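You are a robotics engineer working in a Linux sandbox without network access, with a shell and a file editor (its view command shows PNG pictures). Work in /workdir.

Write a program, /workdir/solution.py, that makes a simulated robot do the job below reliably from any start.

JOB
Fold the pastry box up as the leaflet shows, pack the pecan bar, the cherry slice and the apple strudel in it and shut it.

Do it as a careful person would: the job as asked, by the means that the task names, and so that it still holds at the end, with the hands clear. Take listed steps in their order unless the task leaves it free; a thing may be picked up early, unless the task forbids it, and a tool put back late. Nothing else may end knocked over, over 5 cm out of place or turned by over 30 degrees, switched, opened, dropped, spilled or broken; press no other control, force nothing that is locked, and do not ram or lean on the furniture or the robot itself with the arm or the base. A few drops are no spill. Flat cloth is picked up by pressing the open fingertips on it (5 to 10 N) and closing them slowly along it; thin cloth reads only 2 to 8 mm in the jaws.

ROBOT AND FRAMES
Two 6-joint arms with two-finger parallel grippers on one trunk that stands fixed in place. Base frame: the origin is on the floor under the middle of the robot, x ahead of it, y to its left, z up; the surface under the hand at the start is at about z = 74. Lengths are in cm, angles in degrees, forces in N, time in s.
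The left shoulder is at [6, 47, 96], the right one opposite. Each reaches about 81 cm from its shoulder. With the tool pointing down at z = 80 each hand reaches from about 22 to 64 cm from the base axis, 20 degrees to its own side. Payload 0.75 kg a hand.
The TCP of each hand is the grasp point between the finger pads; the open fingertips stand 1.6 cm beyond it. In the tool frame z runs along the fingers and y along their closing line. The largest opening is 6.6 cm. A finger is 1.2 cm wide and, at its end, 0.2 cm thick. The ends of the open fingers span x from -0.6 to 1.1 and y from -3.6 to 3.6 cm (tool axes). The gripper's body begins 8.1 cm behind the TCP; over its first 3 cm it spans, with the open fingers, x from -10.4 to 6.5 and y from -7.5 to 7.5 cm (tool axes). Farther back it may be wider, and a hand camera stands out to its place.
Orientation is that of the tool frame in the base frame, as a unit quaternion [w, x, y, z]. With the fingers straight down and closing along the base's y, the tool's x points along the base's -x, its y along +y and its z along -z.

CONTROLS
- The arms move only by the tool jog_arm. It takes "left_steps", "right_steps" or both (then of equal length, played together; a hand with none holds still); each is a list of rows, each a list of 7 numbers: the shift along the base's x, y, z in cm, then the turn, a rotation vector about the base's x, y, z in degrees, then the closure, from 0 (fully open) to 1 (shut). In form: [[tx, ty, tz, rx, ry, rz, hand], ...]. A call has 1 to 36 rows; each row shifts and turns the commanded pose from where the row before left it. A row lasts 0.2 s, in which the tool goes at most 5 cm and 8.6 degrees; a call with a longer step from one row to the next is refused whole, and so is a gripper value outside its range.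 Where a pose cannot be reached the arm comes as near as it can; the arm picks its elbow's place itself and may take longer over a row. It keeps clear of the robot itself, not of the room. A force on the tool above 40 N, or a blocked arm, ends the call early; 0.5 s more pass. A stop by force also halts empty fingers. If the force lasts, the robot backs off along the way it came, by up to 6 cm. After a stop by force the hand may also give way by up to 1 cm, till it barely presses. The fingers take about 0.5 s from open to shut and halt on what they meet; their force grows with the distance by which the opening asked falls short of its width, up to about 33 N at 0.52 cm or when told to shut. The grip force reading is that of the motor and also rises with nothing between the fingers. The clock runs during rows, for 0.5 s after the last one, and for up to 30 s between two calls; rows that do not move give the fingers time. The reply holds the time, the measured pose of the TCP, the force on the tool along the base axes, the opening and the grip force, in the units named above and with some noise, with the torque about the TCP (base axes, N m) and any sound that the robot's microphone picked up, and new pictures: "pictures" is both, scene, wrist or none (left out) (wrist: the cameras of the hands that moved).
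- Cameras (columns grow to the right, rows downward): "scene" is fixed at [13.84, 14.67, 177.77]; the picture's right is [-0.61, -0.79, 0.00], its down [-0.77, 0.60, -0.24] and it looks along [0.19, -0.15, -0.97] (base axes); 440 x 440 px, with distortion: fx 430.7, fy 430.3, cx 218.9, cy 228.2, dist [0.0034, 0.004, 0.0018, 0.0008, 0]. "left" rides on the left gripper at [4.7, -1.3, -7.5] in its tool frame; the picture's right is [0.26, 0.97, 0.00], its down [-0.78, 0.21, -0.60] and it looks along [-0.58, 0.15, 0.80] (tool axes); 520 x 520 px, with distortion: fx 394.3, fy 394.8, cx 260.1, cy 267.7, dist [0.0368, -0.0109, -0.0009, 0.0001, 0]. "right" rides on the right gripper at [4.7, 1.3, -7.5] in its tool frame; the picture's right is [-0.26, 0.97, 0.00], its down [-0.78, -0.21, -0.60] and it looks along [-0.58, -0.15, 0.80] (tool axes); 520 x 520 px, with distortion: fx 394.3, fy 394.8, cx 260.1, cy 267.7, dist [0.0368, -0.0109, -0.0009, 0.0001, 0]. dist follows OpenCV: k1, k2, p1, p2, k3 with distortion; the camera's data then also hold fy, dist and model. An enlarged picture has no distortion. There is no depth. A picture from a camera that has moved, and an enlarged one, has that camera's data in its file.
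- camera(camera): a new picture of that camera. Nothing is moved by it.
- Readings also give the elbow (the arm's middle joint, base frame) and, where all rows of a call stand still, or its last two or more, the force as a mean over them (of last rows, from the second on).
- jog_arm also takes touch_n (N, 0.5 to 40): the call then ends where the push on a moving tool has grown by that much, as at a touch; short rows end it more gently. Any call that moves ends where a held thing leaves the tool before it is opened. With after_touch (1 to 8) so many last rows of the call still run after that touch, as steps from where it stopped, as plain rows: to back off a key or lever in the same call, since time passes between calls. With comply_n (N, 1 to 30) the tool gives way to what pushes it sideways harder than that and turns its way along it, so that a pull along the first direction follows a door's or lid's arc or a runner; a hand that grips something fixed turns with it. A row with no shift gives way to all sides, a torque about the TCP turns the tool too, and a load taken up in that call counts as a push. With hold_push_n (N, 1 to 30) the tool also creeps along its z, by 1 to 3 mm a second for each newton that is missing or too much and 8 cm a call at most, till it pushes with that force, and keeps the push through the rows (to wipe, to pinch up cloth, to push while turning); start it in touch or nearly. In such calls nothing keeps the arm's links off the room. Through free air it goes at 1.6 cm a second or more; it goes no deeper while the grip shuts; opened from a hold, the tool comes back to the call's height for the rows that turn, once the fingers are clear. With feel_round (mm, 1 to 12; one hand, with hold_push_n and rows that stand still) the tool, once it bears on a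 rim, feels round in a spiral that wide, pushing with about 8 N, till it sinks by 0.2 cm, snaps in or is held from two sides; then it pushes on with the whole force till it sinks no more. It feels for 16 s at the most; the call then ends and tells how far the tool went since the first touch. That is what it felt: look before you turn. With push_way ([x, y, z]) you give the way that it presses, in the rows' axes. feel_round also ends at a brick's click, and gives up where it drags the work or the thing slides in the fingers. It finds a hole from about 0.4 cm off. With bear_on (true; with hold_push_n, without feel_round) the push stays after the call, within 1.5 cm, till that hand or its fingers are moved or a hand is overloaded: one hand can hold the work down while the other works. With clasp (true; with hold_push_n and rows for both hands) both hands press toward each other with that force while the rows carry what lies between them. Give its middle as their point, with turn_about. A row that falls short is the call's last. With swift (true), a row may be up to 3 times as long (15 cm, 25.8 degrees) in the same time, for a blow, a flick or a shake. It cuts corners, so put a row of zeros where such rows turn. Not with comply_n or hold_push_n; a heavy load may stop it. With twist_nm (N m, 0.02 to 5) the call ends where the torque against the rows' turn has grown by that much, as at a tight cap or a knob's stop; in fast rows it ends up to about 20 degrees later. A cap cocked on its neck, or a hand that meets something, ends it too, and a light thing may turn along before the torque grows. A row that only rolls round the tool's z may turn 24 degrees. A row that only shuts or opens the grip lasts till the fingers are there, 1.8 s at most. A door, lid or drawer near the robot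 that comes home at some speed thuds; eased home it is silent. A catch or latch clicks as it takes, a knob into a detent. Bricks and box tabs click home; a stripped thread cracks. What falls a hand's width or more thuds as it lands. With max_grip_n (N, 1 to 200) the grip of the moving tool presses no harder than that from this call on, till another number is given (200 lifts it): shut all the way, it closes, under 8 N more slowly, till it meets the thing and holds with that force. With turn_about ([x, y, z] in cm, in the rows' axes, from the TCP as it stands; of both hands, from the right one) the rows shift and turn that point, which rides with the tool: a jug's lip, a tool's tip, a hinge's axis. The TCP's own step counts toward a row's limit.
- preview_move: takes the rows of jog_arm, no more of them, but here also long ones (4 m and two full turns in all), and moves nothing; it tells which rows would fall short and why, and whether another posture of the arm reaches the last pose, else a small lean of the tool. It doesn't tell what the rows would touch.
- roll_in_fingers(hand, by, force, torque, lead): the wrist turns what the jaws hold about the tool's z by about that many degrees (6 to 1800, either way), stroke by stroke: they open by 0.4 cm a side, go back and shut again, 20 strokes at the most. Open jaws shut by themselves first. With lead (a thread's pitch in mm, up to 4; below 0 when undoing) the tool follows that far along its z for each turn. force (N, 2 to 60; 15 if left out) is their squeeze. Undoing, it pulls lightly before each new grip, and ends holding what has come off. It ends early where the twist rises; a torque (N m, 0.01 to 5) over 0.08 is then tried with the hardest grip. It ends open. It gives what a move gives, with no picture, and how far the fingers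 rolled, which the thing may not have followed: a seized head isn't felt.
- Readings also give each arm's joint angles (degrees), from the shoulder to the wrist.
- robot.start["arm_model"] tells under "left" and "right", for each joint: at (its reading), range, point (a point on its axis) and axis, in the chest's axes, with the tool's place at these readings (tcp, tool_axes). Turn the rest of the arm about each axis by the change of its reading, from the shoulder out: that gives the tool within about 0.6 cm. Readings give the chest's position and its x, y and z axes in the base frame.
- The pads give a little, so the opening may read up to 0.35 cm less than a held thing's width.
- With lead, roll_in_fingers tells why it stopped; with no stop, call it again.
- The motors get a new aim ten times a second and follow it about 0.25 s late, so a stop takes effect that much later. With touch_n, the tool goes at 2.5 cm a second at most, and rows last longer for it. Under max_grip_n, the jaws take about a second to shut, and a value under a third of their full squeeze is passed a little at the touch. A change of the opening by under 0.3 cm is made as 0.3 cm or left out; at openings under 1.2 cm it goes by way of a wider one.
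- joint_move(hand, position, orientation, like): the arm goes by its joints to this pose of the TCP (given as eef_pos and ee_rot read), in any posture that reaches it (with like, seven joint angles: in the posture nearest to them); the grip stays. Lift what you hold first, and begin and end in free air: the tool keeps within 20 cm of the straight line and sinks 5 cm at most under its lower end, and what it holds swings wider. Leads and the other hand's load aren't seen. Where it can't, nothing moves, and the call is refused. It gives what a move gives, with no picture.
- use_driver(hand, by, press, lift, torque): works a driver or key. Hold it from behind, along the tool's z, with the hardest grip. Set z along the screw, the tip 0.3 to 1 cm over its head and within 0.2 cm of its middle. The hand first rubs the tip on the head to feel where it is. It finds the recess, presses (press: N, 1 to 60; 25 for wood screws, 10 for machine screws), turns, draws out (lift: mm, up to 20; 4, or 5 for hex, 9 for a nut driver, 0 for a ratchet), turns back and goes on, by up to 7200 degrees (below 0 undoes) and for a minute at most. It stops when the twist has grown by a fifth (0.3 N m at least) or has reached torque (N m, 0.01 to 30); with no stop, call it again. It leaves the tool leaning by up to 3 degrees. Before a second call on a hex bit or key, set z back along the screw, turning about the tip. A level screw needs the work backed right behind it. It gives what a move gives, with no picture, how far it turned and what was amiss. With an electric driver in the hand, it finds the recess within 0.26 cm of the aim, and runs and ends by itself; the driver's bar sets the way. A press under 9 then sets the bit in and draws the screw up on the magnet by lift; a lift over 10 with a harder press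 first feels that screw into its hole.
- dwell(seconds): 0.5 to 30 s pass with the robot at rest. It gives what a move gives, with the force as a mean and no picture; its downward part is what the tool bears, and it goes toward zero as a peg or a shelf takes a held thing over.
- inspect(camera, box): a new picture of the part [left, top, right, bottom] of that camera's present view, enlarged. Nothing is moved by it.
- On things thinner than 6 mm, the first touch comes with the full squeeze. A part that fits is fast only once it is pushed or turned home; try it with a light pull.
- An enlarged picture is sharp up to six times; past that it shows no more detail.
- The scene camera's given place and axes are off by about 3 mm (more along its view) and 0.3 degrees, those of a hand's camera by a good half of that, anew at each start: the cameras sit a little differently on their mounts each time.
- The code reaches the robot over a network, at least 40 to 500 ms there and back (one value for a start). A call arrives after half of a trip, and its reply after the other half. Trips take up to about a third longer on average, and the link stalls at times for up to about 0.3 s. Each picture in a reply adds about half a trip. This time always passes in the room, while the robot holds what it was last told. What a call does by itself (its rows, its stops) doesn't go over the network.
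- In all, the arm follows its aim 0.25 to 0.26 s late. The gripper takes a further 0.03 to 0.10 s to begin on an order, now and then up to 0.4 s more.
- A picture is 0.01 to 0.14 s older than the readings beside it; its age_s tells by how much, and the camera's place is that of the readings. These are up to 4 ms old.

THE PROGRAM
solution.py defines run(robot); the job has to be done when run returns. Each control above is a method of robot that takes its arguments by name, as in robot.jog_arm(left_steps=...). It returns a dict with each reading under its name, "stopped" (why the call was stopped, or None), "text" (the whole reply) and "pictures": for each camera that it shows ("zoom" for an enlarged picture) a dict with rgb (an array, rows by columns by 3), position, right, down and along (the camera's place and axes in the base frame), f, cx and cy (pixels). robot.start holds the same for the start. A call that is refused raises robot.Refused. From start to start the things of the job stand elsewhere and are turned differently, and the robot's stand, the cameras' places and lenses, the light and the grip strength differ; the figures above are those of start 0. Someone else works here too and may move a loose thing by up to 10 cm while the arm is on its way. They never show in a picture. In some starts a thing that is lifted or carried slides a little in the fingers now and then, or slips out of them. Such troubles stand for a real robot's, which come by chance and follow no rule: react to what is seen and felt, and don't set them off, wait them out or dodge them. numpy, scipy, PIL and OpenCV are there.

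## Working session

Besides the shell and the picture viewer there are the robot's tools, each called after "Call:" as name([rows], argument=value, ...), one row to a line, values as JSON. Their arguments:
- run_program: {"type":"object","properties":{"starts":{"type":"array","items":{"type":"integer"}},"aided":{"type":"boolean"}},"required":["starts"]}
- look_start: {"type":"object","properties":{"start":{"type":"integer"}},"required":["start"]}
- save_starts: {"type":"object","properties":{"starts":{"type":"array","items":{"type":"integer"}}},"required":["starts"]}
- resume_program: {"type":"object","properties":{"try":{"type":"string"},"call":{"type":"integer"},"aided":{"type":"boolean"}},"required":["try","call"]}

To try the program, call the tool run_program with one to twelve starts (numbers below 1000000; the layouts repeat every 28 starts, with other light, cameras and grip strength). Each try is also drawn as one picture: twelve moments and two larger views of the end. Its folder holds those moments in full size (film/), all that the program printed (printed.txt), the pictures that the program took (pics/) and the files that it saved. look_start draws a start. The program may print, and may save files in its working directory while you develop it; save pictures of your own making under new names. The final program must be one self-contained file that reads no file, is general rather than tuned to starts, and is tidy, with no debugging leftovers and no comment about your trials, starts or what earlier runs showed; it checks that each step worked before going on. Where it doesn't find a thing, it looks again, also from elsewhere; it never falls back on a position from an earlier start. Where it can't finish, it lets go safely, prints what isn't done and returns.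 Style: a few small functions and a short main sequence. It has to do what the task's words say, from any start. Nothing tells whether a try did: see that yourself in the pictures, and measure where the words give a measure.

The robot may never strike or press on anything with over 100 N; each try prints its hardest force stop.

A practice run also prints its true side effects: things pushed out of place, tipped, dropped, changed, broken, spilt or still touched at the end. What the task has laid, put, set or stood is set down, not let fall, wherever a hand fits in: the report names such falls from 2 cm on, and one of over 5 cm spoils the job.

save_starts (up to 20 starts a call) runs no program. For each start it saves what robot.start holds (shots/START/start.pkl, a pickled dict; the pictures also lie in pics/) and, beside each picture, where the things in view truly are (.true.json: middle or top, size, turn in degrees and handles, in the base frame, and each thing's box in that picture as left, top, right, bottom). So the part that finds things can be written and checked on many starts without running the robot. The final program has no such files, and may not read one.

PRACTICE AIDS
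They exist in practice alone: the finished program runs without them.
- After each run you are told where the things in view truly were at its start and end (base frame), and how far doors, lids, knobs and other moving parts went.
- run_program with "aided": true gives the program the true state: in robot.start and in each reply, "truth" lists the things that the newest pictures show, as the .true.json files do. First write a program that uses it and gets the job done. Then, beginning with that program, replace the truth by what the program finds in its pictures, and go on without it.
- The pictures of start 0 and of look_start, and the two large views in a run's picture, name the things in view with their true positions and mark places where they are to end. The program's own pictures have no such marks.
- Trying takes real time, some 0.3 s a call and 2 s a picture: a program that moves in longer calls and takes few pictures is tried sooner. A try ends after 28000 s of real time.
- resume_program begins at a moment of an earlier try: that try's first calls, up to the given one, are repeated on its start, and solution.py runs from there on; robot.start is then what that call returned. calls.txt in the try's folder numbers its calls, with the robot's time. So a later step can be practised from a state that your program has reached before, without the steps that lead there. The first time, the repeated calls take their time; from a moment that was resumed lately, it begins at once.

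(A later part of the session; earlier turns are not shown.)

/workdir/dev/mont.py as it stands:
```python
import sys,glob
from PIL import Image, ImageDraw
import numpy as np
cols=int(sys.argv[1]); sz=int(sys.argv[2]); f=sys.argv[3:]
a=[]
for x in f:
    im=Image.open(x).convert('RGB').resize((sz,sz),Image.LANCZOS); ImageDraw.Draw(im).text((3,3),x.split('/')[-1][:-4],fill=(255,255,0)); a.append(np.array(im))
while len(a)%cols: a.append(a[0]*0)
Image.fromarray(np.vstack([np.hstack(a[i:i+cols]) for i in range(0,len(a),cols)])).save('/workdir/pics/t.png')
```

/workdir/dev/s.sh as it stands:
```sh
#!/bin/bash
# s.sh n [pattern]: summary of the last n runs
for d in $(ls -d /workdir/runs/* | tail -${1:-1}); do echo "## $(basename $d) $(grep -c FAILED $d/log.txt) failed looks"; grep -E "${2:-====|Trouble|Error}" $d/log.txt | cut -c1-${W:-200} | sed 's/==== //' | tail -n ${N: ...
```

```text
truly, at the start (base frame, cm): pastry box middle [35.8, 18.8, 74.1], turned -17.0 degrees; pecan bar middle [38.5, -18.7, 75.6], turned -157.0 degrees; pastry box inside top [35.8, 19.0, 74.3], turned -17.0 degrees; cherry slice middle [31.8, -21.7, 75.5], turned -157.0 degrees; apple strudel middle [25.0, -24.7, 75.8], turned -159.0 degrees; baking tray middle [31.8, -21.7, 74.5], turned -156.0 degrees; pastry box front wall middle [32.6, 8.1, 74.1], turned to -0.0 degrees (shut 90.0, open 0.0); pastry box wall top middle [31.9, 5.6, 74.1], turned to -0.0 degrees (shut 90.0, open 0.0); pastry box inner wall middle [31.1, 3.2, 74.1], turned to -0.0 degrees (shut 90.0, open 0.0); pastry box left side middle [25.5, 21.8, 74.1], turned to 0.0 degrees (shut 90.0, open 0.0); pastry box left front ear middle [22.3, 10.9, 74.1], turned to -0.0 degrees (shut 90.0, open 0.0); pastry box right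 side middle [46.0, 15.8, 74.1], turned to 0.0 degrees (shut 90.0, open 0.0); pastry box right front ear middle [42.7, 4.8, 74.1], turned to -0.0 degrees (shut 90.0, open 0.0); pastry box back wall middle [38.9, 29.5, 74.1], turned to -0.0 degrees (shut 90.0, open 0.0); pastry box left back ear middle [28.7, 32.5, 74.1], turned to 0.0 degrees (shut 90.0, open 0.0); pastry box right back ear middle [49.1, 26.4, 74.1], turned to 0.0 degrees (shut 90.0, open 0.0)
truly, at the end (base frame, cm): pastry box inside top [42.7, 2.2, 74.3], turned 1.0 degrees; baking tray middle [31.7, -21.7, 74.5], turned -156.0 degrees; pastry box back wall middle [42.5, 10.9, 76.4], turned to 90.6 degrees (shut 90.0, open 0.0); pastry box wall top middle [43.0, -6.6, 78.7], turned to 85.1 degrees (shut 90.0, open 0.0); pastry box front wall middle [43.0, -6.9, 76.4], turned to 89.4 degrees (shut 90.0, open 0.0); pastry box inner wall middle [43.0, -6.2, 76.5], turned to 93.9 degrees (shut 90.0, open 0.0); pastry box left lid wing middle [34.7, 2.0, 76.6], turned to 87.6 degrees (shut 90.0, open 0.0); pastry box lid middle [42.7, 2.5, 78.3], turned to 91.6 degrees (shut 90.0, open 0.0); pastry box left side middle [34.3, 1.8, 76.4], turned to 89.5 degrees (shut 90.0, open 0.0)
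truly, parts that move: pastry box front wall turns from 90 (shut) to 0 (open) degrees: -0 at the start, -0.1 to 90.7 on the way, 89.4 at the end; pastry box wall top turns from 90 (shut) to 0 (open) degrees: -0 at the start, -0 to 86.8 on the way, 85.1 at the end; pastry box inner wall turns from 90 (shut) to 0 (open) degrees: -0 at the start, -0 to 130.8 on the way, 93.9 at the end; pastry box left side turns from 90 (shut) to 0 (open) degrees: 0 at the start, 0 to 136.1 on the way, 89.5 at the end; pastry box left front ear turns from 90 (shut) to 0 (open) degrees: -0 at the start, -3.3 to 172 on the way, 89.6 at the end; pastry box right side turns from 90 (shut) to 0 (open) degrees: 0 at the start, 0 to 135.2 on the way, 89.5 at the end; pastry box right front ear turns from 90 (shut) to 0 (open) degrees: -0 at the start, -1.7 to 172 on the way, 89.6 at the end; pastry box back wall turns from 90 (shut) to 0 (open) degrees: -0 at the start, -1.6 to 90.9 on the way, 90.6 at the end

start 43: the program ran to its end; ended at 1820 s after 916 calls; force stops 0; side effects: none; picture: runs/096_start43/film.png
truly, at the start (base frame, cm): pastry box middle [40.1, 19.1, 74.1], turned 15.0 degrees; pecan bar middle [47.5, -34.0, 75.6], turned 115.0 degrees; pastry box inside top [40.1, 19.3, 74.3], turned 15.0 degrees; cherry slice middle [44.4, -27.3, 75.5], turned 115.0 degrees; apple strudel middle [41.2, -20.6, 75.8], turned 113.0 degrees; baking tray middle [44.4, -27.3, 74.5], turned 115.0 degrees; pastry box left front ear middle [32.7, 5.4, 74.1], turned to -0.0 degrees (shut 90.0, open 0.0); pastry box front wall middle [42.9, 8.3, 74.1], turned to -0.0 degrees (shut 90.0, open 0.0); pastry box wall top middle [43.6, 5.8, 74.1], turned to -0.0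 degrees (shut 90.0, open 0.0); pastry box left side middle [29.8, 16.4, 74.1], turned to 0.0 degrees (shut 90.0, open 0.0); pastry box inner wall middle [44.2, 3.3, 74.1], turned to -0.0 degrees (shut 90.0, open 0.0); pastry box right front ear middle [53.3, 10.7, 74.1], turned to -0.0 degrees (shut 90.0, open 0.0); pastry box left back ear middle [27.0, 27.2, 74.1], turned to 0.0 degrees (shut 90.0, open 0.0); pastry box right side middle [50.4, 21.8, 74.1], turned to 0.0 degrees (shut 90.0, open 0.0); pastry box back wall middle [37.3, 29.9, 74.1], turned to -0.0 degrees (shut 90.0, open 0.0); pastry box right back ear middle [47.6, 32.5, 74.1], turned to 0.0 degrees (shut 90.0, open 0.0)
truly, at the end (base frame, cm): pastry box middle [41.0, 1.6, 74.1], turned -1.0 degrees; pastry box inside top [41.0, 1.8, 74.3], turned -1.0 degrees; baking tray middle [44.4, -27.3, 74.5], turned 115.0 degrees; pastry box back wall middle [41.1, 10.5, 76.4], turned to 90.6 degrees (shut 90.0, open 0.0); pastry box wall top middle [40.9, -7.0, 78.7], turned to 85.8 degrees (shut 90.0, open 0.0); pastry box front wall middle [40.9, -7.3, 76.4], turned to 89.4 degrees (shut 90.0, open 0.0); pastry box inner wall middle [40.9, -6.6, 76.5], turned to 93.3 degrees (shut 90.0, open 0.0); pastry box lid flap middle [41.0, -6.2, 76.2], turned to 92.1 degrees (shut 90.0, open 0.0); pastry box left lid wing middle [33.0, 1.9, 76.6], turned to 87.6 degrees (shut 90.0, open 0.0); pastry box left side middle [32.6, 1.7, 76.4], turned to 89.5 degrees (shut 90.0, open 0.0); pastry box lid middle [41.0, 2.0, 78.3], turned to 91.6 degrees (shut 90.0, open 0.0)
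truly, parts that move: pastry box left front ear turns from 90 (shut) to 0 (open) degrees: -0 at the start, -1.4 to 172 on the way, 89.6 at the end; pastry box front wall turns from 90 (shut) to 0 (open) degrees: -0 at the start, -0.1 to 94.3 on the way, 89.4 at the end; pastry box wall top turns from 90 (shut) to 0 (open) degrees: -0 at the start, -1.3 to 87 on the way, 85.8 at the end; pastry box left side turns from 90 (shut) to 0 (open) degrees: 0 at the start, 0 to 135 on the way, 89.5 at the end; pastry box inner wall turns from 90 (shut) to 0 (open) degrees: -0 at the start, -0 to 124.2 on the way, 93.3 at the end; pastry box right front ear turns from 90 (shut) to 0 (open) degrees: -0 at the start, -1.8 to 172 on the way, 89.6 at the end; pastry box left back ear turns from 90 (shut) to 0 (open) degrees: 0 at the start, -1.4 to 172 on the way, 93.2 at the end; pastry box right side turns from 90 (shut) to 0 (open) degrees: 0 at the start, 0 to 135.2 on the way, 89.5 at the end

start 44: the program ran to its end; ended at 1596 s after 921 calls; force stops 1, the hardest at 40 N; side effects: none; picture: runs/096_start44/film.png
truly, at the start (base frame, cm): pastry box middle [47.1, 17.1, 74.1], turned -10.0 degrees; pecan bar middle [48.1, -20.9, 75.6], turned -54.0 degrees; pastry box inside top [47.1, 17.3, 74.3], turned -10.0 degrees; cherry slice middle [52.5, -26.8, 75.5], turned -54.0 degrees; apple strudel middle [56.9, -32.7, 75.8], turned -56.0 degrees; baking tray middle [52.5, -26.8, 74.5], turned -53.0 degrees; pastry box left front ear middle [34.5, 7.8, 74.1], turned to -0.0 degrees (shut 90.0, open 0.0); pastry box left side middle [36.6, 19.0, 74.1], turned to 0.0 degrees (shut 90.0, open 0.0); pastry box front wall middle [45.1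, 6.1, 74.1], turned to -0.0 degrees (shut 90.0, open 0.0); pastry box wall top middle [44.6, 3.5, 74.1], turned to -0.0 degrees (shut 90.0, open 0.0); pastry box inner wall middle [44.1, 1.0, 74.1], turned to -0.0 degrees (shut 90.0, open 0.0); pastry box left back ear middle [38.6, 29.9, 74.1], turned to 0.0 degrees (shut 90.0, open 0.0); pastry box back wall middle [49.1, 28.1, 74.1], turned to -0.0 degrees (shut 90.0, open 0.0); pastry box right front ear middle [55.5, 3.9, 74.1], turned to -0.0 degrees (shut 90.0, open 0.0); pastry box right side middle [57.6, 15.2, 74.1], turned to 0.0 degrees (shut 90.0, open 0.0); pastry box left lid wing middle [41.6, 40.6, 74.1], turned to 0.0 degrees (shut 90.0, open 0.0)
truly, at the end (base frame, cm): pastry box middle [41.1, 2.1, 74.1], turned 0.0 degrees; pastry box inside top [41.1, 2.3, 74.3], turned 0.0 degrees; pastry box back wall middle [41.1, 11.0, 76.4], turned to 90.7 degrees (shut 90.0, open 0.0); baking tray middle [52.5, -26.8, 74.5], turned -53.0 degrees; pastry box wall top middle [41.1, -6.5, 78.7], turned to 86.0 degrees (shut 90.0, open 0.0); pastry box front wall middle [41.1, -6.8, 76.4], turned to 89.4 degrees (shut 90.0, open 0.0); pastry box inner wall middle [41.1, -6.1, 76.5], turned to 93.0 degrees (shut 90.0, open 0.0); pastry box lid flap middle [41.1, -5.7, 76.2], turned to 91.4 degrees (shut 90.0, open 0.0); pastry box left lid wing middle [33.0, 2.3, 76.6], turned to 87.6 degrees (shut 90.0, open 0.0); pastry box lid middle [41.1, 2.6, 78.3], turned to 91.5 degrees (shut 90.0, open 0.0); pastry box left side middle [32.6, 2.1, 76.4], turned to 89.5 degrees (shut 90.0, open 0.0)
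truly, parts that move: pastry box left front ear turns from 90 (shut) to 0 (open) degrees: -0 at the start, -1.3 to 172 on the way, 89.6 at the end; pastry box left side turns from 90 (shut) to 0 (open) degrees: 0 at the start, 0 to 132.2 on the way, 89.5 at the end; pastry box front wall turns from 90 (shut) to 0 (open) degrees: -0 at the start, -0.1 to 94.3 on the way, 89.4 at the end; pastry box wall top turns from 90 (shut) to 0 (open) degrees: -0 at the start, -0.1 to 86.7 on the way, 86 at the end; pastry box inner wall turns from 90 (shut) to 0 (open) degrees: -0 at the start, -0.1 to 127.2 on the way, 93 at the end; pastry box left back ear turns from 90 (shut) to 0 (open) degrees: 0 at the start, -1.3 to 172 on the way, 95.1 at the end; pastry box back wall turns from 90 (shut) to 0 (open) degrees: -0 at the start, -1.6 to 90.8 on the way, 90.7 at the end; pastry box right front ear turns from 90 (shut) to 0 (open) degrees: -0 at the start, -2.2 to 172 on the way, 89.6 at the end

start 45: the program ran to its end; ended at 1727 s after 838 calls; force stops 0; side effects: none; picture: runs/096_start45/film.png
truly, at the start (base frame, cm): pastry box middle [46.7, 4.0, 74.1], turned 13.0 degrees; pecan bar middle [41.2, -31.8, 75.6], turned 29.0 degrees; pastry box inside top [46.6, 4.2, 74.3], turned 13.0 degrees; cherry slice middle [47.6, -28.1, 75.5], turned 29.0 degrees; apple strudel middle [54.0, -24.4, 75.8], turned 27.0 degrees; pastry box left side middle [36.3, 1.6, 74.1], turned to 0.0 degrees (shut 90.0, open 0.0); pastry box left back ear middle [33.7, 12.4, 74.1], turned to 0.0 degrees (shut 90.0, open 0.0); pastry box left front ear middle [38.9, -9.5, 74.1], turned to -0.0 degrees (shut 90.0, open 0.0); baking tray middle [47.6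, -28.1, 74.5], turned 30.0 degrees; pastry box back wall middle [44.1, 14.9, 74.1], turned to -0.0 degrees (shut 90.0, open 0.0); pastry box front wall middle [49.3, -6.8, 74.1], turned to -0.0 degrees (shut 90.0, open 0.0); pastry box wall top middle [49.8, -9.3, 74.1], turned to -0.0 degrees (shut 90.0, open 0.0); pastry box left lid wing middle [32.1, 23.3, 74.1], turned to 0.0 degrees (shut 90.0, open 0.0); pastry box inner wall middle [50.4, -11.8, 74.1], turned to -0.0 degrees (shut 90.0, open 0.0); pastry box lid middle [41.6, 25.3, 74.1], turned to 0.0 degrees (shut 90.0, open 0.0); pastry box right side middle [57.0, 6.5, 74.1], turned to 0.0 degrees (shut 90.0, open 0.0)
truly, at the end (base frame, cm): pastry box middle [41.2, 2.1, 74.1], turned 0.0 degrees; pecan bar middle [45.1, 2.1, 75.5], turned -1.0 degrees; pastry box inside top [41.2, 2.3, 74.3], turned 0.0 degrees; cherry slice middle [47.6, -28.1, 75.5], turned 29.0 degrees; apple strudel middle [54.0, -24.4, 75.8], turned 27.0 degrees; pastry box left lid wing middle [33.2, 24.2, 75.9], turned to 90.2 degrees (shut 90.0, open 0.0); pastry box lid flap middle [41.1, 32.3, 76.0], turned to 91.9 degrees (shut 90.0, open 0.0); pastry box lid middle [41.2, 24.0, 74.2], turned to -0.0 degrees (shut 90.0, open 0.0); baking tray middle [47.6, -28.1, 74.5], turned 30.0 degrees; pastry box right lid wing middle [49.8, 24.3, 75.8], turned to 67.9 degrees (shut 90.0, open 0.0); pastry box left back ear middle [35.3, 10.5, 76.4], turned to 94.9 degrees (shut 90.0, open 0.0); pastry box back wall middle [41.2, 13.3, 74.2], turned to 0.0 degrees (shut 90.0, open 0.0); pastry box wall top middle [41.3, -6.5, 78.7], turned to 85.8 degrees (shut 90.0, open 0.0); pastry box right back ear middle [47.1, 10.6, 76.4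], turned to 93.9 degrees (shut 90.0, open 0.0); pastry box front wall middle [41.3, -6.8, 76.4], turned to 89.4 degrees (shut 90.0, open 0.0); pastry box inner wall middle [41.3, -6.1, 76.5], turned to 93.3 degrees (shut 90.0, open 0.0)
truly, parts that move: pastry box left side turns from 90 (shut) to 0 (open) degrees: 0 at the start, 0 to 127.6 on the way, 88.9 at the end; pastry box left back ear turns from 90 (shut) to 0 (open) degrees: 0 at the start, -1.4 to 172 on the way, 94.9 at the end; pastry box left front ear turns from 90 (shut) to 0 (open) degrees: -0 at the start, -1.4 to 172 on the way, 89.6 at the end; pastry box back wall turns from 90 (shut) to 0 (open) degrees: -0 at the start, -1.5 to 0.4 on the way, 0 at the end; pastry box front wall turns from 90 (shut) to 0 (open) degrees: -0 at the start, -0.1 to 94.3 on the way, 89.4 at the end; pastry box wall top turns from 90 (shut) to 0 (open) degrees: -0 at the start, -0.1 to 87.5 on the way, 85.8 at the end; pastry box left lid wing turns from 90 (shut) to 0 (open) degrees: 0 at the start, 0 to 157.1 on the way, 90.2 at the end; pastry box inner wall turns from 90 (shut) to 0 (open) degrees: -0 at the start, -0 to 127.1 on the way, 93.3 at the end

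start 46: the program ran to its end; ended at 1677 s after 863 calls; force stops 0; side effects: none; picture: runs/096_start46/film.png
truly, at the start (base frame, cm): pastry box middle [46.8, 10.8, 74.1], turned -16.0 degrees; pecan bar middle [28.6, -23.7, 75.6], turned 13.0 degrees; pastry box inside top [46.8, 11.0, 74.3], turned -16.0 degrees; cherry slice middle [35.8, -22.0, 75.5], turned 13.0 degrees; apple strudel middle [43.0, -20.2, 75.8], turned 11.0 degrees; baking tray middle [35.8, -22.0, 74.5], turned 14.0 degrees; pastry box left front ear middle [33.4, 2.7, 74.1], turned to -0.0 degrees (shut 90.0, open 0.0); pastry box left side middle [36.5, 13.7, 74.1], turned to 0.0 degrees (shut 90.0, open 0.0); pastry box front wall middle [43.7, 0.1, 74.1], turned to -0.0 degrees (shut 90.0, open 0.0); pastry box wall top middle [43.0, -2.4, 74.1], turned to -0.0 degrees (shut 90.0, open 0.0); pastry box inner wall middle [42.3, -4.9, 74.1], turned to -0.0 degrees (shut 90.0, open 0.0); pastry box left back ear middle [39.6, 24.4, 74.1], turned to 0.0 degrees (shut 90.0, open 0.0); pastry box back wall middle [49.8, 21.6, 74.1], turned to -0.0 degrees (shut 90.0, open 0.0); pastry box right front ear middle [53.9, -3.1, 74.1], turned to -0.0 degrees (shut 90.0, open 0.0); pastry box right side middle [57.1, 7.9, 74.1], turned to 0.0 degrees (shut 90.0, open 0.0); pastry box left lid wing middle [43.5, 34.7, 74.1], turned to 0.0 degrees (shut 90.0, open 0.0)
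truly, at the end (base frame, cm): pastry box inside top [41.1, 2.8, 74.3], turned 0.0 degrees; baking tray middle [35.8, -22.0, 74.5], turned 14.0 degrees; pastry box back wall middle [41.2, 11.5, 76.4], turned to 90.7 degrees (shut 90.0, open 0.0); pastry box wall top middle [41.1, -6.0, 78.7], turned to 86.1 degrees (shut 90.0, open 0.0); pastry box front wall middle [41.1, -6.3, 76.4], turned to 89.4 degrees (shut 90.0, open 0.0); pastry box inner wall middle [41.1, -5.6, 76.5], turned to 93.0 degrees (shut 90.0, open 0.0); pastry box left lid wing middle [33.1, 2.9, 76.6], turned to 87.6 degrees (shut 90.0, open 0.0); pastry box lid middle [41.1, 3.1, 78.3], turned to 91.5 degrees (shut 90.0, open 0.0); pastry box left side middle [32.7, 2.7, 76.4], turned to 89.6 degrees (shut 90.0, open 0.0); pastry box lid flap middle [41.1, -5.1, 76.2], turned to 93.6 degrees (shut 90.0, open 0.0); pastry box right lid wing middle [49.1, 2.8, 76.6], turned to 87.6 degrees (shut 90.0, open 0.0); pastry box right side middle [49.5, 2.6, 76.4], turned to 89.5 degrees (shut 90.0, open 0.0)
truly, parts that move: pastry box left front ear turns from 90 (shut) to 0 (open) degrees: -0 at the start, -0 to 172 on the way, 89.6 at the end; pastry box left side turns from 90 (shut) to 0 (open) degrees: 0 at the start, 0 to 128.4 on the way, 89.6 at the end; pastry box front wall turns from 90 (shut) to 0 (open) degrees: -0 at the start, -0.1 to 90.6 on the way, 89.4 at the end; pastry box wall top turns from 90 (shut) to 0 (open) degrees: -0 at the start, -0 to 86.7 on the way, 86.1 at the end; pastry box inner wall turns from 90 (shut) to 0 (open) degrees: -0 at the start, -0 to 123.4 on the way, 93 at the end; pastry box left back ear turns from 90 (shut) to 0 (open) degrees: 0 at the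 start, 0 to 172 on the way, 96 at the end; pastry box back wall turns from 90 (shut) to 0 (open) degrees: -0 at the start, -1.6 to 91.1 on the way, 90.7 at the end; pastry box right front ear turns from 90 (shut) to 0 (open) degrees: -0 at the start, -2.9 to 172 on the way, 89.6 at the end

start 49: the program ran to its end; ended at 1850 s after 1005 calls; force stops 0; side effects: none; picture: runs/096_start49/film.png
truly, at the start (base frame, cm): pastry box middle [50.7, 11.6, 74.1], turned -6.0 degrees; pecan bar middle [51.5, -17.6, 75.6], turned -127.0 degrees; pastry box inside top [50.8, 11.8, 74.3], turned -6.0 degrees; cherry slice middle [47.1, -23.5, 75.5], turned -127.0 degrees; apple strudel middle [42.7, -29.5, 75.8], turned -129.0 degrees; baking tray middle [47.1, -23.5, 74.5], turned -126.0 degrees; pastry box left front ear middle [38.9, 1.4, 74.1], turned to -0.0 degrees (shut 90.0, open 0.0); pastry box left side middle [40.1, 12.8, 74.1], turned to 0.0 degrees (shut 90.0, open 0.0); pastry box inner wall middle [49.0, -4.6, 74.1], turned to -0.0 degrees (shut 90.0, open 0.0); pastry box left back ear middle [41.4, 23.8, 74.1], turned to 0.0 degrees (shut 90.0, open 0.0); pastry box front wall middle [49.5, 0.5, 74.1], turned to -0.0 degrees (shut 90.0, open 0.0); pastry box wall top middle [49.3, -2.1, 74.1], turned to -0.0 degrees (shut 90.0, open 0.0); pastry box right front ear middle [60.1, -0.9, 74.1], turned to -0.0 degrees (shut 90.0, open 0.0); pastry box back wall middle [51.9, 22.7, 74.1], turned to -0.0 degrees (shut 90.0, open 0.0); pastry box left lid wing middle [43.5, 34.7, 74.1], turned to 0.0 degrees (shut 90.0, open 0.0)
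truly, at the end (base frame, cm): pastry box inside top [41.0, 2.8, 74.3], turned 7.0 degrees; baking tray middle [47.1, -23.5, 74.5], turned -126.0 degrees; pastry box back wall middle [40.0, 11.4, 76.4], turned to 90.7 degrees (shut 90.0, open 0.0); pastry box wall top middle [42.1, -5.9, 78.7], turned to 86.6 degrees (shut 90.0, open 0.0); pastry box front wall middle [42.2, -6.3, 76.4], turned to 89.4 degrees (shut 90.0, open 0.0); pastry box inner wall middle [42.1, -5.6, 76.5], turned to 92.4 degrees (shut 90.0, open 0.0); pastry box lid middle [41.0, 3.0, 78.3], turned to 91.6 degrees (shut 90.0, open 0.0); pastry box lid flap middle [42.0, -5.1, 76.2], turned to 93.4 degrees (shut 90.0, open 0.0); pastry box left lid wing middle [33.1, 1.8, 76.6], turned to 87.6 degrees (shut 90.0, open 0.0); pastry box left side middle [32.7, 1.6, 76.4], turned to 89.5 degrees (shut 90.0, open 0.0); pastry box right lid wing middle [49.0, 3.8, 76.6], turned to 87.6 degrees (shut 90.0, open 0.0); pastry box right side middle [49.4, 3.6, 76.4], turned to 89.5 degrees (shut 90.0, open 0.0)
truly, parts that move: pastry box left front ear turns from 90 (shut) to 0 (open) degrees: -0 at the start, -1.1 to 172 on the way, 89.6 at the end; pastry box left side turns from 90 (shut) to 0 (open) degrees: 0 at the start, 0 to 134.4 on the way, 89.5 at the end; pastry box inner wall turns from 90 (shut) to 0 (open) degrees: -0 at the start, -0 to 122.6 on the way, 92.4 at the end; pastry box left back ear turns from 90 (shut) to 0 (open) degrees: 0 at the start, -1.2 to 172 on the way, 95 at the end; pastry box front wall turns from 90 (shut) to 0 (open) degrees: -0 at the start, -0.1 to 92.5 on the way, 89.4 at the end; pastry box wall top turns from 90 (shut) to 0 (open) degrees: -0 at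 the start, -1 to 87.8 on the way, 86.6 at the end; pastry box right front ear turns from 90 (shut) to 0 (open) degrees: -0 at the start, -1.3 to 172 on the way, 89.6 at the end; pastry box back wall turns from 90 (shut) to 0 (open) degrees: -0 at the start, -1.5 to 91.5 on the way, 90.7 at the end

start 50: the program ran to its end; ended at 2195 s after 1234 calls; force stops 0; side effects: none; picture: runs/096_start50/film.png
truly, at the start (base frame, cm): pastry box middle [46.6, 20.1, 74.1], turned 27.0 degrees; pecan bar middle [38.8, -19.6, 75.6], turned -16.0 degrees; pastry box inside top [46.5, 20.2, 74.3], turned 27.0 degrees; cherry slice middle [46.0, -21.5, 75.5], turned -16.0 degrees; apple strudel middle [53.1, -23.5, 75.8], turned -18.0 degrees; pastry box left side middle [37.1, 15.2, 74.1], turned to 0.0 degrees (shut 90.0, open 0.0); baking tray middle [46.0, -21.5, 74.5], turned -15.0 degrees; pastry box left front ear middle [42.4, 5.0, 74.1], turned to -0.0 degrees (shut 90.0, open 0.0); pastry box left back ear middle [32.0, 25.1, 74.1], turned to 0.0 degrees (shut 90.0, open 0.0); pastry box front wall middle [51.7, 10.2, 74.1], turned to -0.0 degrees (shut 90.0, open 0.0); pastry box wall top middle [52.9, 7.9, 74.1], turned to -0.0 degrees (shut 90.0, open 0.0); pastry box back wall middle [41.4, 30.0, 74.1], turned to -0.0 degrees (shut 90.0, open 0.0); pastry box inner wall middle [54.1, 5.6, 74.1], turned to -0.0 degrees (shut 90.0, open 0.0); pastry box left lid wing middle [27.8, 35.3, 74.1], turned to 0.0 degrees (shut 90.0, open 0.0); pastry box right side middle [56.0, 25.0, 74.1], turned to 0.0 degrees (shut 90.0, open 0.0); pastry box right front ear middle [61.3, 14.8, 74.1], turned to -0.0 degrees (shut 90.0, open 0.0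)
truly, at the end (base frame, cm): pastry box middle [42.1, -1.9, 74.1], turned -7.0 degrees; pecan bar middle [46.9, -2.1, 75.5], turned 171.0 degrees; pastry box inside top [42.2, -1.8, 74.3], turned -7.0 degrees; cherry slice middle [42.3, -1.3, 75.4], turned 173.0 degrees; apple strudel middle [37.9, -0.7, 75.7], turned 173.0 degrees; pastry box lid flap middle [45.0, 22.3, 88.8], turned to 91.2 degrees (shut 90.0, open 0.0); pastry box left lid wing middle [36.2, 17.0, 83.8], turned to 86.8 degrees (shut 90.0, open 0.0); pastry box lid middle [44.3, 16.9, 82.2], turned to -0.6 degrees (shut 90.0, open 0.0); baking tray middle [46.0, -21.5, 74.5], turned -15.0 degrees; pastry box right lid wing middle [52.8, 15.2, 83.7], turned to 67.6 degrees (shut 90.0, open 0.0); pastry box wall top middle [41.2, -10.5, 78.7], turned to 87.6 degrees (shut 90.0, open 0.0); pastry box front wall middle [41.1, -10.8, 76.4], turned to 89.3 degrees (shut 90.0, open 0.0); pastry box inner wall middle [41.2, -10.1, 76.5], turned to 91.5 degrees (shut 90.0, open 0.0); pastry box left back ear middle [37.3, 7.1, 76.4], turned to 92.5 degrees (shut 90.0, open 0.0); pastry box back wall middle [43.4, 8.7, 75.6], turned to 39.0 degrees (shut 90.0, open 0.0); pastry box left side middle [33.8, -1.0, 76.4], turned to 89.1 degrees (shut 90.0, open 0.0)
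truly, parts that move: pastry box left side turns from 90 (shut) to 0 (open) degrees: 0 at the start, 0 to 135.6 on the way, 89.1 at the end; pastry box left front ear turns from 90 (shut) to 0 (open) degrees: -0 at the start, -2.4 to 172 on the way, 89.6 at the end; pastry box left back ear turns from 90 (shut) to 0 (open) degrees: 0 at the start, -2.3 to 172 on the way, 92.5 at the end; pastry box front wall turns from 90 (shut) to 0 (open) degrees: -0 at the start, -0.1 to 91.3 on the way, 89.3 at the end; pastry box wall top turns from 90 (shut) to 0 (open) degrees: -0 at the start, -0 to 88.5 on the way, 87.6 at the end; pastry box back wall turns from 90 (shut) to 0 (open) degrees: -0 at the start, -1.3 to 90.7 on the way, 39 at the end; pastry box inner wall turns from 90 (shut) to 0 (open) degrees: -0 at the start, -0 to 123.2 on the way, 91.5 at the end; pastry box left lid wing turns from 90 (shut) to 0 (open) degrees: 0 at the start, 0 to 160.9 on the way, 86.8 at the end

start 51: the program ran to its end; ended at 1528 s after 903 calls; force stops 0; side effects: none; picture: runs/096_start51/film.png
truly, at the start (base frame, cm): pastry box middle [33.5, 3.5, 74.1], turned 16.0 degrees; pecan bar middle [41.9, -27.1, 75.6], turned -128.0 degrees; pastry box inside top [33.4, 3.7, 74.3], turned 16.0 degrees; cherry slice middle [37.4, -33.0, 75.5], turned -128.0 degrees; apple strudel middle [32.9, -38.9, 75.8], turned -130.0 degrees; pastry box right side middle [43.7, 6.5, 74.1], turned to 0.0 degrees (shut 90.0, open 0.0); pastry box front wall middle [36.6, -7.2, 74.1], turned to -0.0 degrees (shut 90.0, open 0.0); pastry box back wall middle [30.3, 14.2, 74.1], turned to -0.0 degrees (shut 90.0, open 0.0); pastry box left side middle [23.2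, 0.5, 74.1], turned to 0.0 degrees (shut 90.0, open 0.0); pastry box wall top middle [37.3, -9.7, 74.1], turned to -0.0 degrees (shut 90.0, open 0.0); pastry box right front ear middle [46.9, -4.5, 74.1], turned to -0.0 degrees (shut 90.0, open 0.0); pastry box right back ear middle [40.6, 17.1, 74.1], turned to 0.0 degrees (shut 90.0, open 0.0); pastry box inner wall middle [38.0, -12.2, 74.1], turned to -0.0 degrees (shut 90.0, open 0.0); pastry box left front ear middle [26.4, -10.5, 74.1], turned to -0.0 degrees (shut 90.0, open 0.0); pastry box left back ear middle [20.1, 11.2, 74.1], turned to 0.0 degrees (shut 90.0, open 0.0); baking tray middle [37.4, -33.0, 74.5], turned -127.0 degrees
truly, at the end (base frame, cm): pastry box middle [41.1, 1.8, 74.1], turned 0.0 degrees; pecan bar middle [44.8, 1.8, 75.5], turned -180.0 degrees; pastry box inside top [41.1, 1.9, 74.3], turned 0.0 degrees; cherry slice middle [37.4, -33.0, 75.5], turned -128.0 degrees; apple strudel middle [32.9, -38.9, 75.8], turned -130.0 degrees; pastry box left lid wing middle [32.9, 23.8, 75.9], turned to 86.3 degrees (shut 90.0, open 0.0); pastry box lid flap middle [40.9, 31.9, 76.0], turned to 91.9 degrees (shut 90.0, open 0.0); baking tray middle [37.4, -33.0, 74.5], turned -127.0 degrees; pastry box lid middle [41.0, 23.6, 74.1], turned to 0.0 degrees (shut 90.0, open 0.0); pastry box right lid wing middle [49.6, 24.0, 75.7], turned to 66.7 degrees (shut 90.0, open 0.0); pastry box left back ear middle [35.2, 10.2, 76.4], turned to 92.2 degrees (shut 90.0, open 0.0); pastry box back wall middle [41.1, 12.9, 74.1], turned to -0.0 degrees (shut 90.0, open 0.0); pastry box wall top middle [41.2, -6.8, 78.7], turned to 86.7 degrees (shut 90.0, open 0.0); pastry box right back ear middle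 [47.0, 10.3, 76.4], turned to 92.2 degrees (shut 90.0, open 0.0); pastry box front wall middle [41.2, -7.2, 76.4], turned to 89.4 degrees (shut 90.0, open 0.0); pastry box inner wall middle [41.2, -6.4, 76.5], turned to 92.4 degrees (shut 90.0, open 0.0)
truly, parts that move: pastry box right side turns from 90 (shut) to 0 (open) degrees: 0 at the start, 0 to 130.7 on the way, 89 at the end; pastry box front wall turns from 90 (shut) to 0 (open) degrees: -0 at the start, -0.1 to 90.6 on the way, 89.4 at the end; pastry box back wall turns from 90 (shut) to 0 (open) degrees: -0 at the start, -1.4 to 0.3 on the way, -0 at the end; pastry box left side turns from 90 (shut) to 0 (open) degrees: 0 at the start, 0 to 131.4 on the way, 89 at the end; pastry box wall top turns from 90 (shut) to 0 (open) degrees: -0 at the start, -0 to 88.3 on the way, 86.7 at the end; pastry box right front ear turns from 90 (shut) to 0 (open) degrees: -0 at the start, -0 to 172 on the way, 89.6 at the end; pastry box right back ear turns from 90 (shut) to 0 (open) degrees: 0 at the start, 0 to 172 on the way, 92.2 at the end; pastry box inner wall turns from 90 (shut) to 0 (open) degrees: -0 at the start, -0 to 123.5 on the way, 92.4 at the end

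start 52: the program ran to its end; ended at 1470 s after 818 calls; force stops 1, the hardest at 40 N; side effects: none; picture: runs/096_start52/film.png
truly, at the start (base frame, cm): pastry box middle [49.0, 17.8, 74.1], turned -20.0 degrees; pecan bar middle [51.2, -32.5, 75.6], turned 116.0 degrees; pastry box inside top [49.1, 18.0, 74.3], turned -20.0 degrees; cherry slice middle [47.9, -25.9, 75.5], turned 116.0 degrees; apple strudel middle [44.5, -19.3, 75.8], turned 114.0 degrees; pastry box left front ear middle [35.1, 10.7, 74.1], turned to -0.0 degrees (shut 90.0, open 0.0); baking tray middle [47.9, -25.9, 74.5], turned 117.0 degrees; pastry box left side middle [39.0, 21.4, 74.1], turned to 0.0 degrees (shut 90.0, open 0.0); pastry box front wall middle [45.2, 7.3, 74.1], turned to -0.0 degrees (shut 90.0, open 0.0); pastry box wall top middle [44.3, 4.9, 74.1], turned to -0.0 degrees (shut 90.0, open 0.0); pastry box inner wall middle [43.5, 2.5, 74.1], turned to -0.0 degrees (shut 90.0, open 0.0); pastry box left back ear middle [42.8, 31.9, 74.1], turned to 0.0 degrees (shut 90.0, open 0.0); pastry box right front ear middle [55.2, 3.4, 74.1], turned to -0.0 degrees (shut 90.0, open 0.0); pastry box back wall middle [52.8, 28.3, 74.1], turned to -0.0 degrees (shut 90.0, open 0.0); pastry box right side middle [59.1, 14.2, 74.1], turned to 0.0 degrees (shut 90.0, open 0.0); pastry box right back ear middle [62.8, 24.6, 74.1], turned to 0.0 degrees (shut 90.0, open 0.0)
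truly, at the end (base frame, cm): pastry box middle [41.8, 2.0, 74.1], turned 0.0 degrees; pastry box inside top [41.8, 2.2, 74.3], turned 0.0 degrees; baking tray middle [47.9, -25.9, 74.5], turned 117.0 degrees; pastry box back wall middle [41.8, 10.9, 76.4], turned to 90.7 degrees (shut 90.0, open 0.0); pastry box wall top middle [41.8, -6.6, 78.7], turned to 85.8 degrees (shut 90.0, open 0.0); pastry box front wall middle [41.8, -6.9, 76.4], turned to 89.4 degrees (shut 90.0, open 0.0); pastry box inner wall middle [41.8, -6.2, 76.5], turned to 93.2 degrees (shut 90.0, open 0.0); pastry box lid flap middle [41.8, -5.7, 76.2], turned to 92.3 degrees (shut 90.0, open 0.0); pastry box left lid wing middle [33.8, 2.2, 76.6], turned to 87.6 degrees (shut 90.0, open 0.0); pastry box left side middle [33.4, 2.0, 76.4], turned to 89.5 degrees (shut 90.0, open 0.0); pastry box lid middle [41.8, 2.5, 78.3], turned to 91.6 degrees (shut 90.0, open 0.0)
truly, parts that move: pastry box left front ear turns from 90 (shut) to 0 (open) degrees: -0 at the start, -0 to 172 on the way, 89.6 at the end; pastry box left side turns from 90 (shut) to 0 (open) degrees: 0 at the start, 0 to 132 on the way, 89.5 at the end; pastry box front wall turns from 90 (shut) to 0 (open) degrees: -0 at the start, -0.1 to 93.4 on the way, 89.4 at the end; pastry box wall top turns from 90 (shut) to 0 (open) degrees: -0 at the start, -0 to 86.9 on the way, 85.8 at the end; pastry box inner wall turns from 90 (shut) to 0 (open) degrees: -0 at the start, -0 to 127.2 on the way, 93.2 at the end; pastry box left back ear turns from 90 (shut) to 0 (open) degrees: 0 at the start, 0 to 172 on the way, 94.2 at the end; pastry box right front ear turns from 90 (shut) to 0 (open) degrees: -0 at the start, -0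 to 172 on the way, 89.6 at the end; pastry box back wall turns from 90 (shut) to 0 (open) degrees: -0 at the start, -1.4 to 90.9 on the way, 90.7 at the end
```

```bash
cd /workdir/dev; W=130 N=5 ./s.sh 12 'TROUBLE|GAVE|Error'; for r in 096_start45 096_start51; do echo == $r; awk '/==== crease_lid/,0' /workdir/runs/$r/log.txt | grep -E 'spot|TROUBLE' | cut -c1-120 | head -24; done
```

```text
## 096_start28 0 failed looks
## 096_start33 0 failed looks
## 096_start39 0 failed looks
## 096_start42 0 failed looks
## 096_start43 0 failed looks
## 096_start44 0 failed looks
## 096_start45 0 failed looks
TROUBLE 771 the pecan bar was not found Traceback (most recent call last):|  File "solution.py", line 1613, in attempt|    re
TROUBLE 800 the pecan bar was not found Traceback (most recent call last):|  File "solution.py", line 1613, in attempt|    re
TROUBLE 829 the pecan bar was not found Traceback (most recent call last):|  File "solution.py", line 1613, in attempt|    re
GAVE UP the pecan bar was not found
## 096_start46 0 failed looks
## 096_start49 0 failed looks
TROUBLE 944 the lid is stuck Traceback (most recent call last):|  File "solution.py", line 1613, in attempt|    return step(c
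## 096_start50 2 failed looks
TROUBLE 270 the left panel does not stay up Traceback (most recent call last):|  File "solution.py", line 1613, in attempt|  
TROUBLE 1153 the left hand cannot reach x|    shut_lid(cell)|    ~~~~~~~~^^^^^^|  File "solution.py", line 1472, in shut_lid|
TROUBLE 1189 the left hand cannot reach x|    shut_lid(cell)|    ~~~~~~~~^^^^^^|  File "solution.py", line 1472, in shut_lid|
TROUBLE 1223 the left hand cannot reach x|    shut_lid(cell)|    ~~~~~~~~^^^^^^|  File "solution.py", line 1472, in shut_lid|
GAVE UP the left hand cannot reach
## 096_start51 1 failed looks
TROUBLE 825 the pecan bar was not found Traceback (most recent call last):|  File "solution.py", line 1613, in attempt|    re
TROUBLE 859 the pecan bar was not found Traceback (most recent call last):|  File "solution.py", line 1613, in attempt|    re
TROUBLE 893 the pecan bar was not found Traceback (most recent call last):|  File "solution.py", line 1613, in attempt|    re
GAVE UP the pecan bar was not found
## 096_start52 0 failed looks
== 096_start45
   spot pecan bar 0.92 [ 41.  -31.5] 30 err [-0.2  0.3] 1 z75.6 tilt0
   spot pecan bar 0.92 [ 41.  -31.5] 30 err [-0.2  0.3] 1 z75.6 tilt0
   spot pecan bar 0.89 [ 41.   -30.75] 30 err [-0.2  1.1] 1 z75.6 tilt0
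   spot pecan bar 0.45 [46.43  2.57] 14 err [1.3 0.5] 15 z75.5 tilt0
   spot pecan bar 0.4 [ 14. -53.] 0 err [-31.1 -55.1] 1 z75.5 tilt0
   spot pecan bar 0.58 [45.  4.] 0 err [-0.1  1.9] 1 z75.5 tilt0
   spot pecan bar 0.4 [ 24. -45.] 0 err [-21.1 -47.1] 1 z75.5 tilt0
   spot pecan bar 0.4 [  6. -65.] 0 err [-39.1 -67.1] 1 z75.5 tilt0
   spot pecan bar 0.43 [ 48.5  -23.25] 120 err [  3.4 -25.4] -59 z75.5 tilt0
   spot pecan bar 0.52 [46.11  2.87] 14 err [1.  0.8] 15 z75.5 tilt0
==== TROUBLE 771 the pecan bar was not found Traceback (most recent call last):|  File "solution.py", line 1613, in atte
   spot pecan bar 0.4 [ 26.25 -48.75] 0 err [-18.8 -50.8] 1 z75.5 tilt0
   spot pecan bar 0.4 [ 14. -53.] 0 err [-31.1 -55.1] 1 z75.5 tilt0
   spot pecan bar 0.61 [45.   2.5] 0 err [-0.1  0.4] 1 z75.5 tilt0
   spot pecan bar 0.4 [ 24. -45.] 0 err [-21.1 -47.1] 1 z75.5 tilt0
   spot pecan bar 0.4 [  6. -65.] 0 err [-39.1 -67.1] 1 z75.5 tilt0
   spot pecan bar 0.42 [ 48.5  -23.25] 120 err [  3.4 -25.4] -59 z75.5 tilt0
   spot pecan bar 0.52 [46.03  2.86] 16 err [0.9 0.8] 17 z75.5 tilt0
==== TROUBLE 800 the pecan bar was not found Traceback (most recent call last):|  File "solution.py", line 1613, in atte
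   spot pecan bar 0.4 [ 26.25 -48.75] 0 err [-18.8 -50.8] 1 z75.5 tilt0
   spot pecan bar 0.4 [ 14. -53.] 0 err [-31.1 -55.1] 1 z75.5 tilt0
   spot pecan bar 0.58 [45.    3.75] 0 err [-0.1  1.6] 1 z75.5 tilt0
   spot pecan bar 0.4 [ 24. -45.] 0 err [-21.1 -47.1] 1 z75.5 tilt0
   spot pecan bar 0.4 [  6. -65.] 0 err [-39.1 -67.1] 1 z75.5 tilt0
== 096_start51
   spot pecan bar 0.85 [ 41.75 -26.75] 52 err [-0.1  0.4] 0 z75.6 tilt0
   spot pecan bar 0.93 [ 41.75 -26.75] 52 err [-0.1  0.4] 0 z75.6 tilt0
   spot pecan bar 0.88 [ 41.5 -26.5] 52 err [-0.4  0.6] 0 z75.6 tilt0
   spot pecan bar 0.49 [44.57 -0.7 ] 2 err [-0.2 -2.5] 2 z75.5 tilt0
   spot pecan bar 0.4 [ 14. -53.] 0 err [-30.8 -54.8] 0 z75.5 tilt0
   spot pecan bar 0.77 [44.5   1.75] 0 err [-0.3 -0.1] 0 z75.5 tilt0
   spot pecan bar 0.51 [44.5 -0.5] 0 err [-0.3 -2.3] 0 z75.5 tilt0
   spot pecan bar 0.41 [ 37.   -32.75] 54 err [ -7.8 -34.6] 54 z75.5 tilt0
   spot pecan bar 0.4 [  6. -65.] 0 err [-38.8 -66.8] 0 z75.5 tilt0
   spot pecan bar 0.41 [ 33.   -30.75] 70 err [-11.8 -32.6] 70 z75.5 tilt0
   spot pecan bar 0.69 [44.47  1.55] 0 err [-0.3 -0.3] 0 z75.5 tilt0
   spot pecan bar 0.51 [44.72 -0.45] 2 err [-0.1 -2.3] 2 z75.5 tilt0
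==== TROUBLE 825 the pecan bar was not found Traceback (most recent call last):|  File "solution.py", line 1613, in atte
   spot pecan bar 0.4 [ 16.25 -53.75] 0 err [-28.6 -55.6] 0 z75.5 tilt0
   spot pecan bar 0.4 [ 14. -53.] 0 err [-30.8 -54.8] 0 z75.5 tilt0
   spot pecan bar 0.68 [44.5  1.5] 0 err [-0.3 -0.3] 0 z75.5 tilt0
   spot pecan bar 0.61 [44.5 -0.5] 0 err [-0.3 -2.3] 0 z75.5 tilt0
   spot pecan bar 0.41 [ 37. -33.] 56 err [ -7.8 -34.8] 56 z75.5 tilt0
   spot pecan bar 0.4 [  6. -65.] 0 err [-38.8 -66.8] 0 z75.5 tilt0
   spot pecan bar 0.41 [ 33.25 -29.75] 54 err [-11.5 -31.6] 54 z75.5 tilt0
   spot pecan bar 0.65 [44.45  1.3 ] 0 err [-0.3 -0.5] 0 z75.5 tilt0
   spot pecan bar 0.49 [44.45 -0.7 ] 0 err [-0.3 -2.5] 0 z75.5 tilt0
==== TROUBLE 859 the pecan bar was not found Traceback (most recent call last):|  File "solution.py", line 1613, in atte
   spot pecan bar 0.4 [ 16.25 -53.75] 0 err [-28.6 -55.6] 0 z75.5 tilt0
```

```bash
cd /workdir/dev; for r in 096_start45 096_start51; do ls /workdir/runs/$r/fit_07[3-9]*.jpg /workdir/runs/$r/fit_08[0-2]*.jpg | sed 's/.*fit_//; s/.jpg//' | paste -sd' '; grep -nE -B1 'spot pecan bar 0.4[59] \[4' /workdir/runs/$r/log.txt | head -3 | cut -c1-100; done
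```

```text
0732 0734 0736 0738 0746 0759 0761 0763 0765 0767 0769 0771 0780 0783 0786 0788 0790 0792 0794 0796 0798 0800 0809 0812 0815 0817 0819 0821 0823 0825 0827 0829
783-758r -1.3,-6.2,17.2 e0.0,-0.0,-0.3 F8,13,-0 w6.59/0   
784:   spot pecan bar 0.45 [46.43  2.57] 14 err [1.3 0.5] 15 z75.5 tilt0
0730 0754 0756 0780 0784 0786 0788 0790 0798 0809 0811 0813 0815 0817 0819 0821 0823 0825
837-808r -1.9,-6.2,17.0 e-0.3,-0.1,-0.5 F9,11,0 w6.55/0   
838:   spot pecan bar 0.49 [44.57 -0.7 ] 2 err [-0.2 -2.5] 2 z75.5 tilt0
--
```

```bash
cd /workdir/dev; A=/workdir/runs/096_start45; B=/workdir/runs/096_start51; python3 mont.py 3 440 $A/fit_0759.jpg $A/fit_0763.jpg $A/fit_0771.jpg $B/fit_0809.jpg $B/fit_0813.jpg $B/fit_0823.jpg
```

```text
(no output)
```

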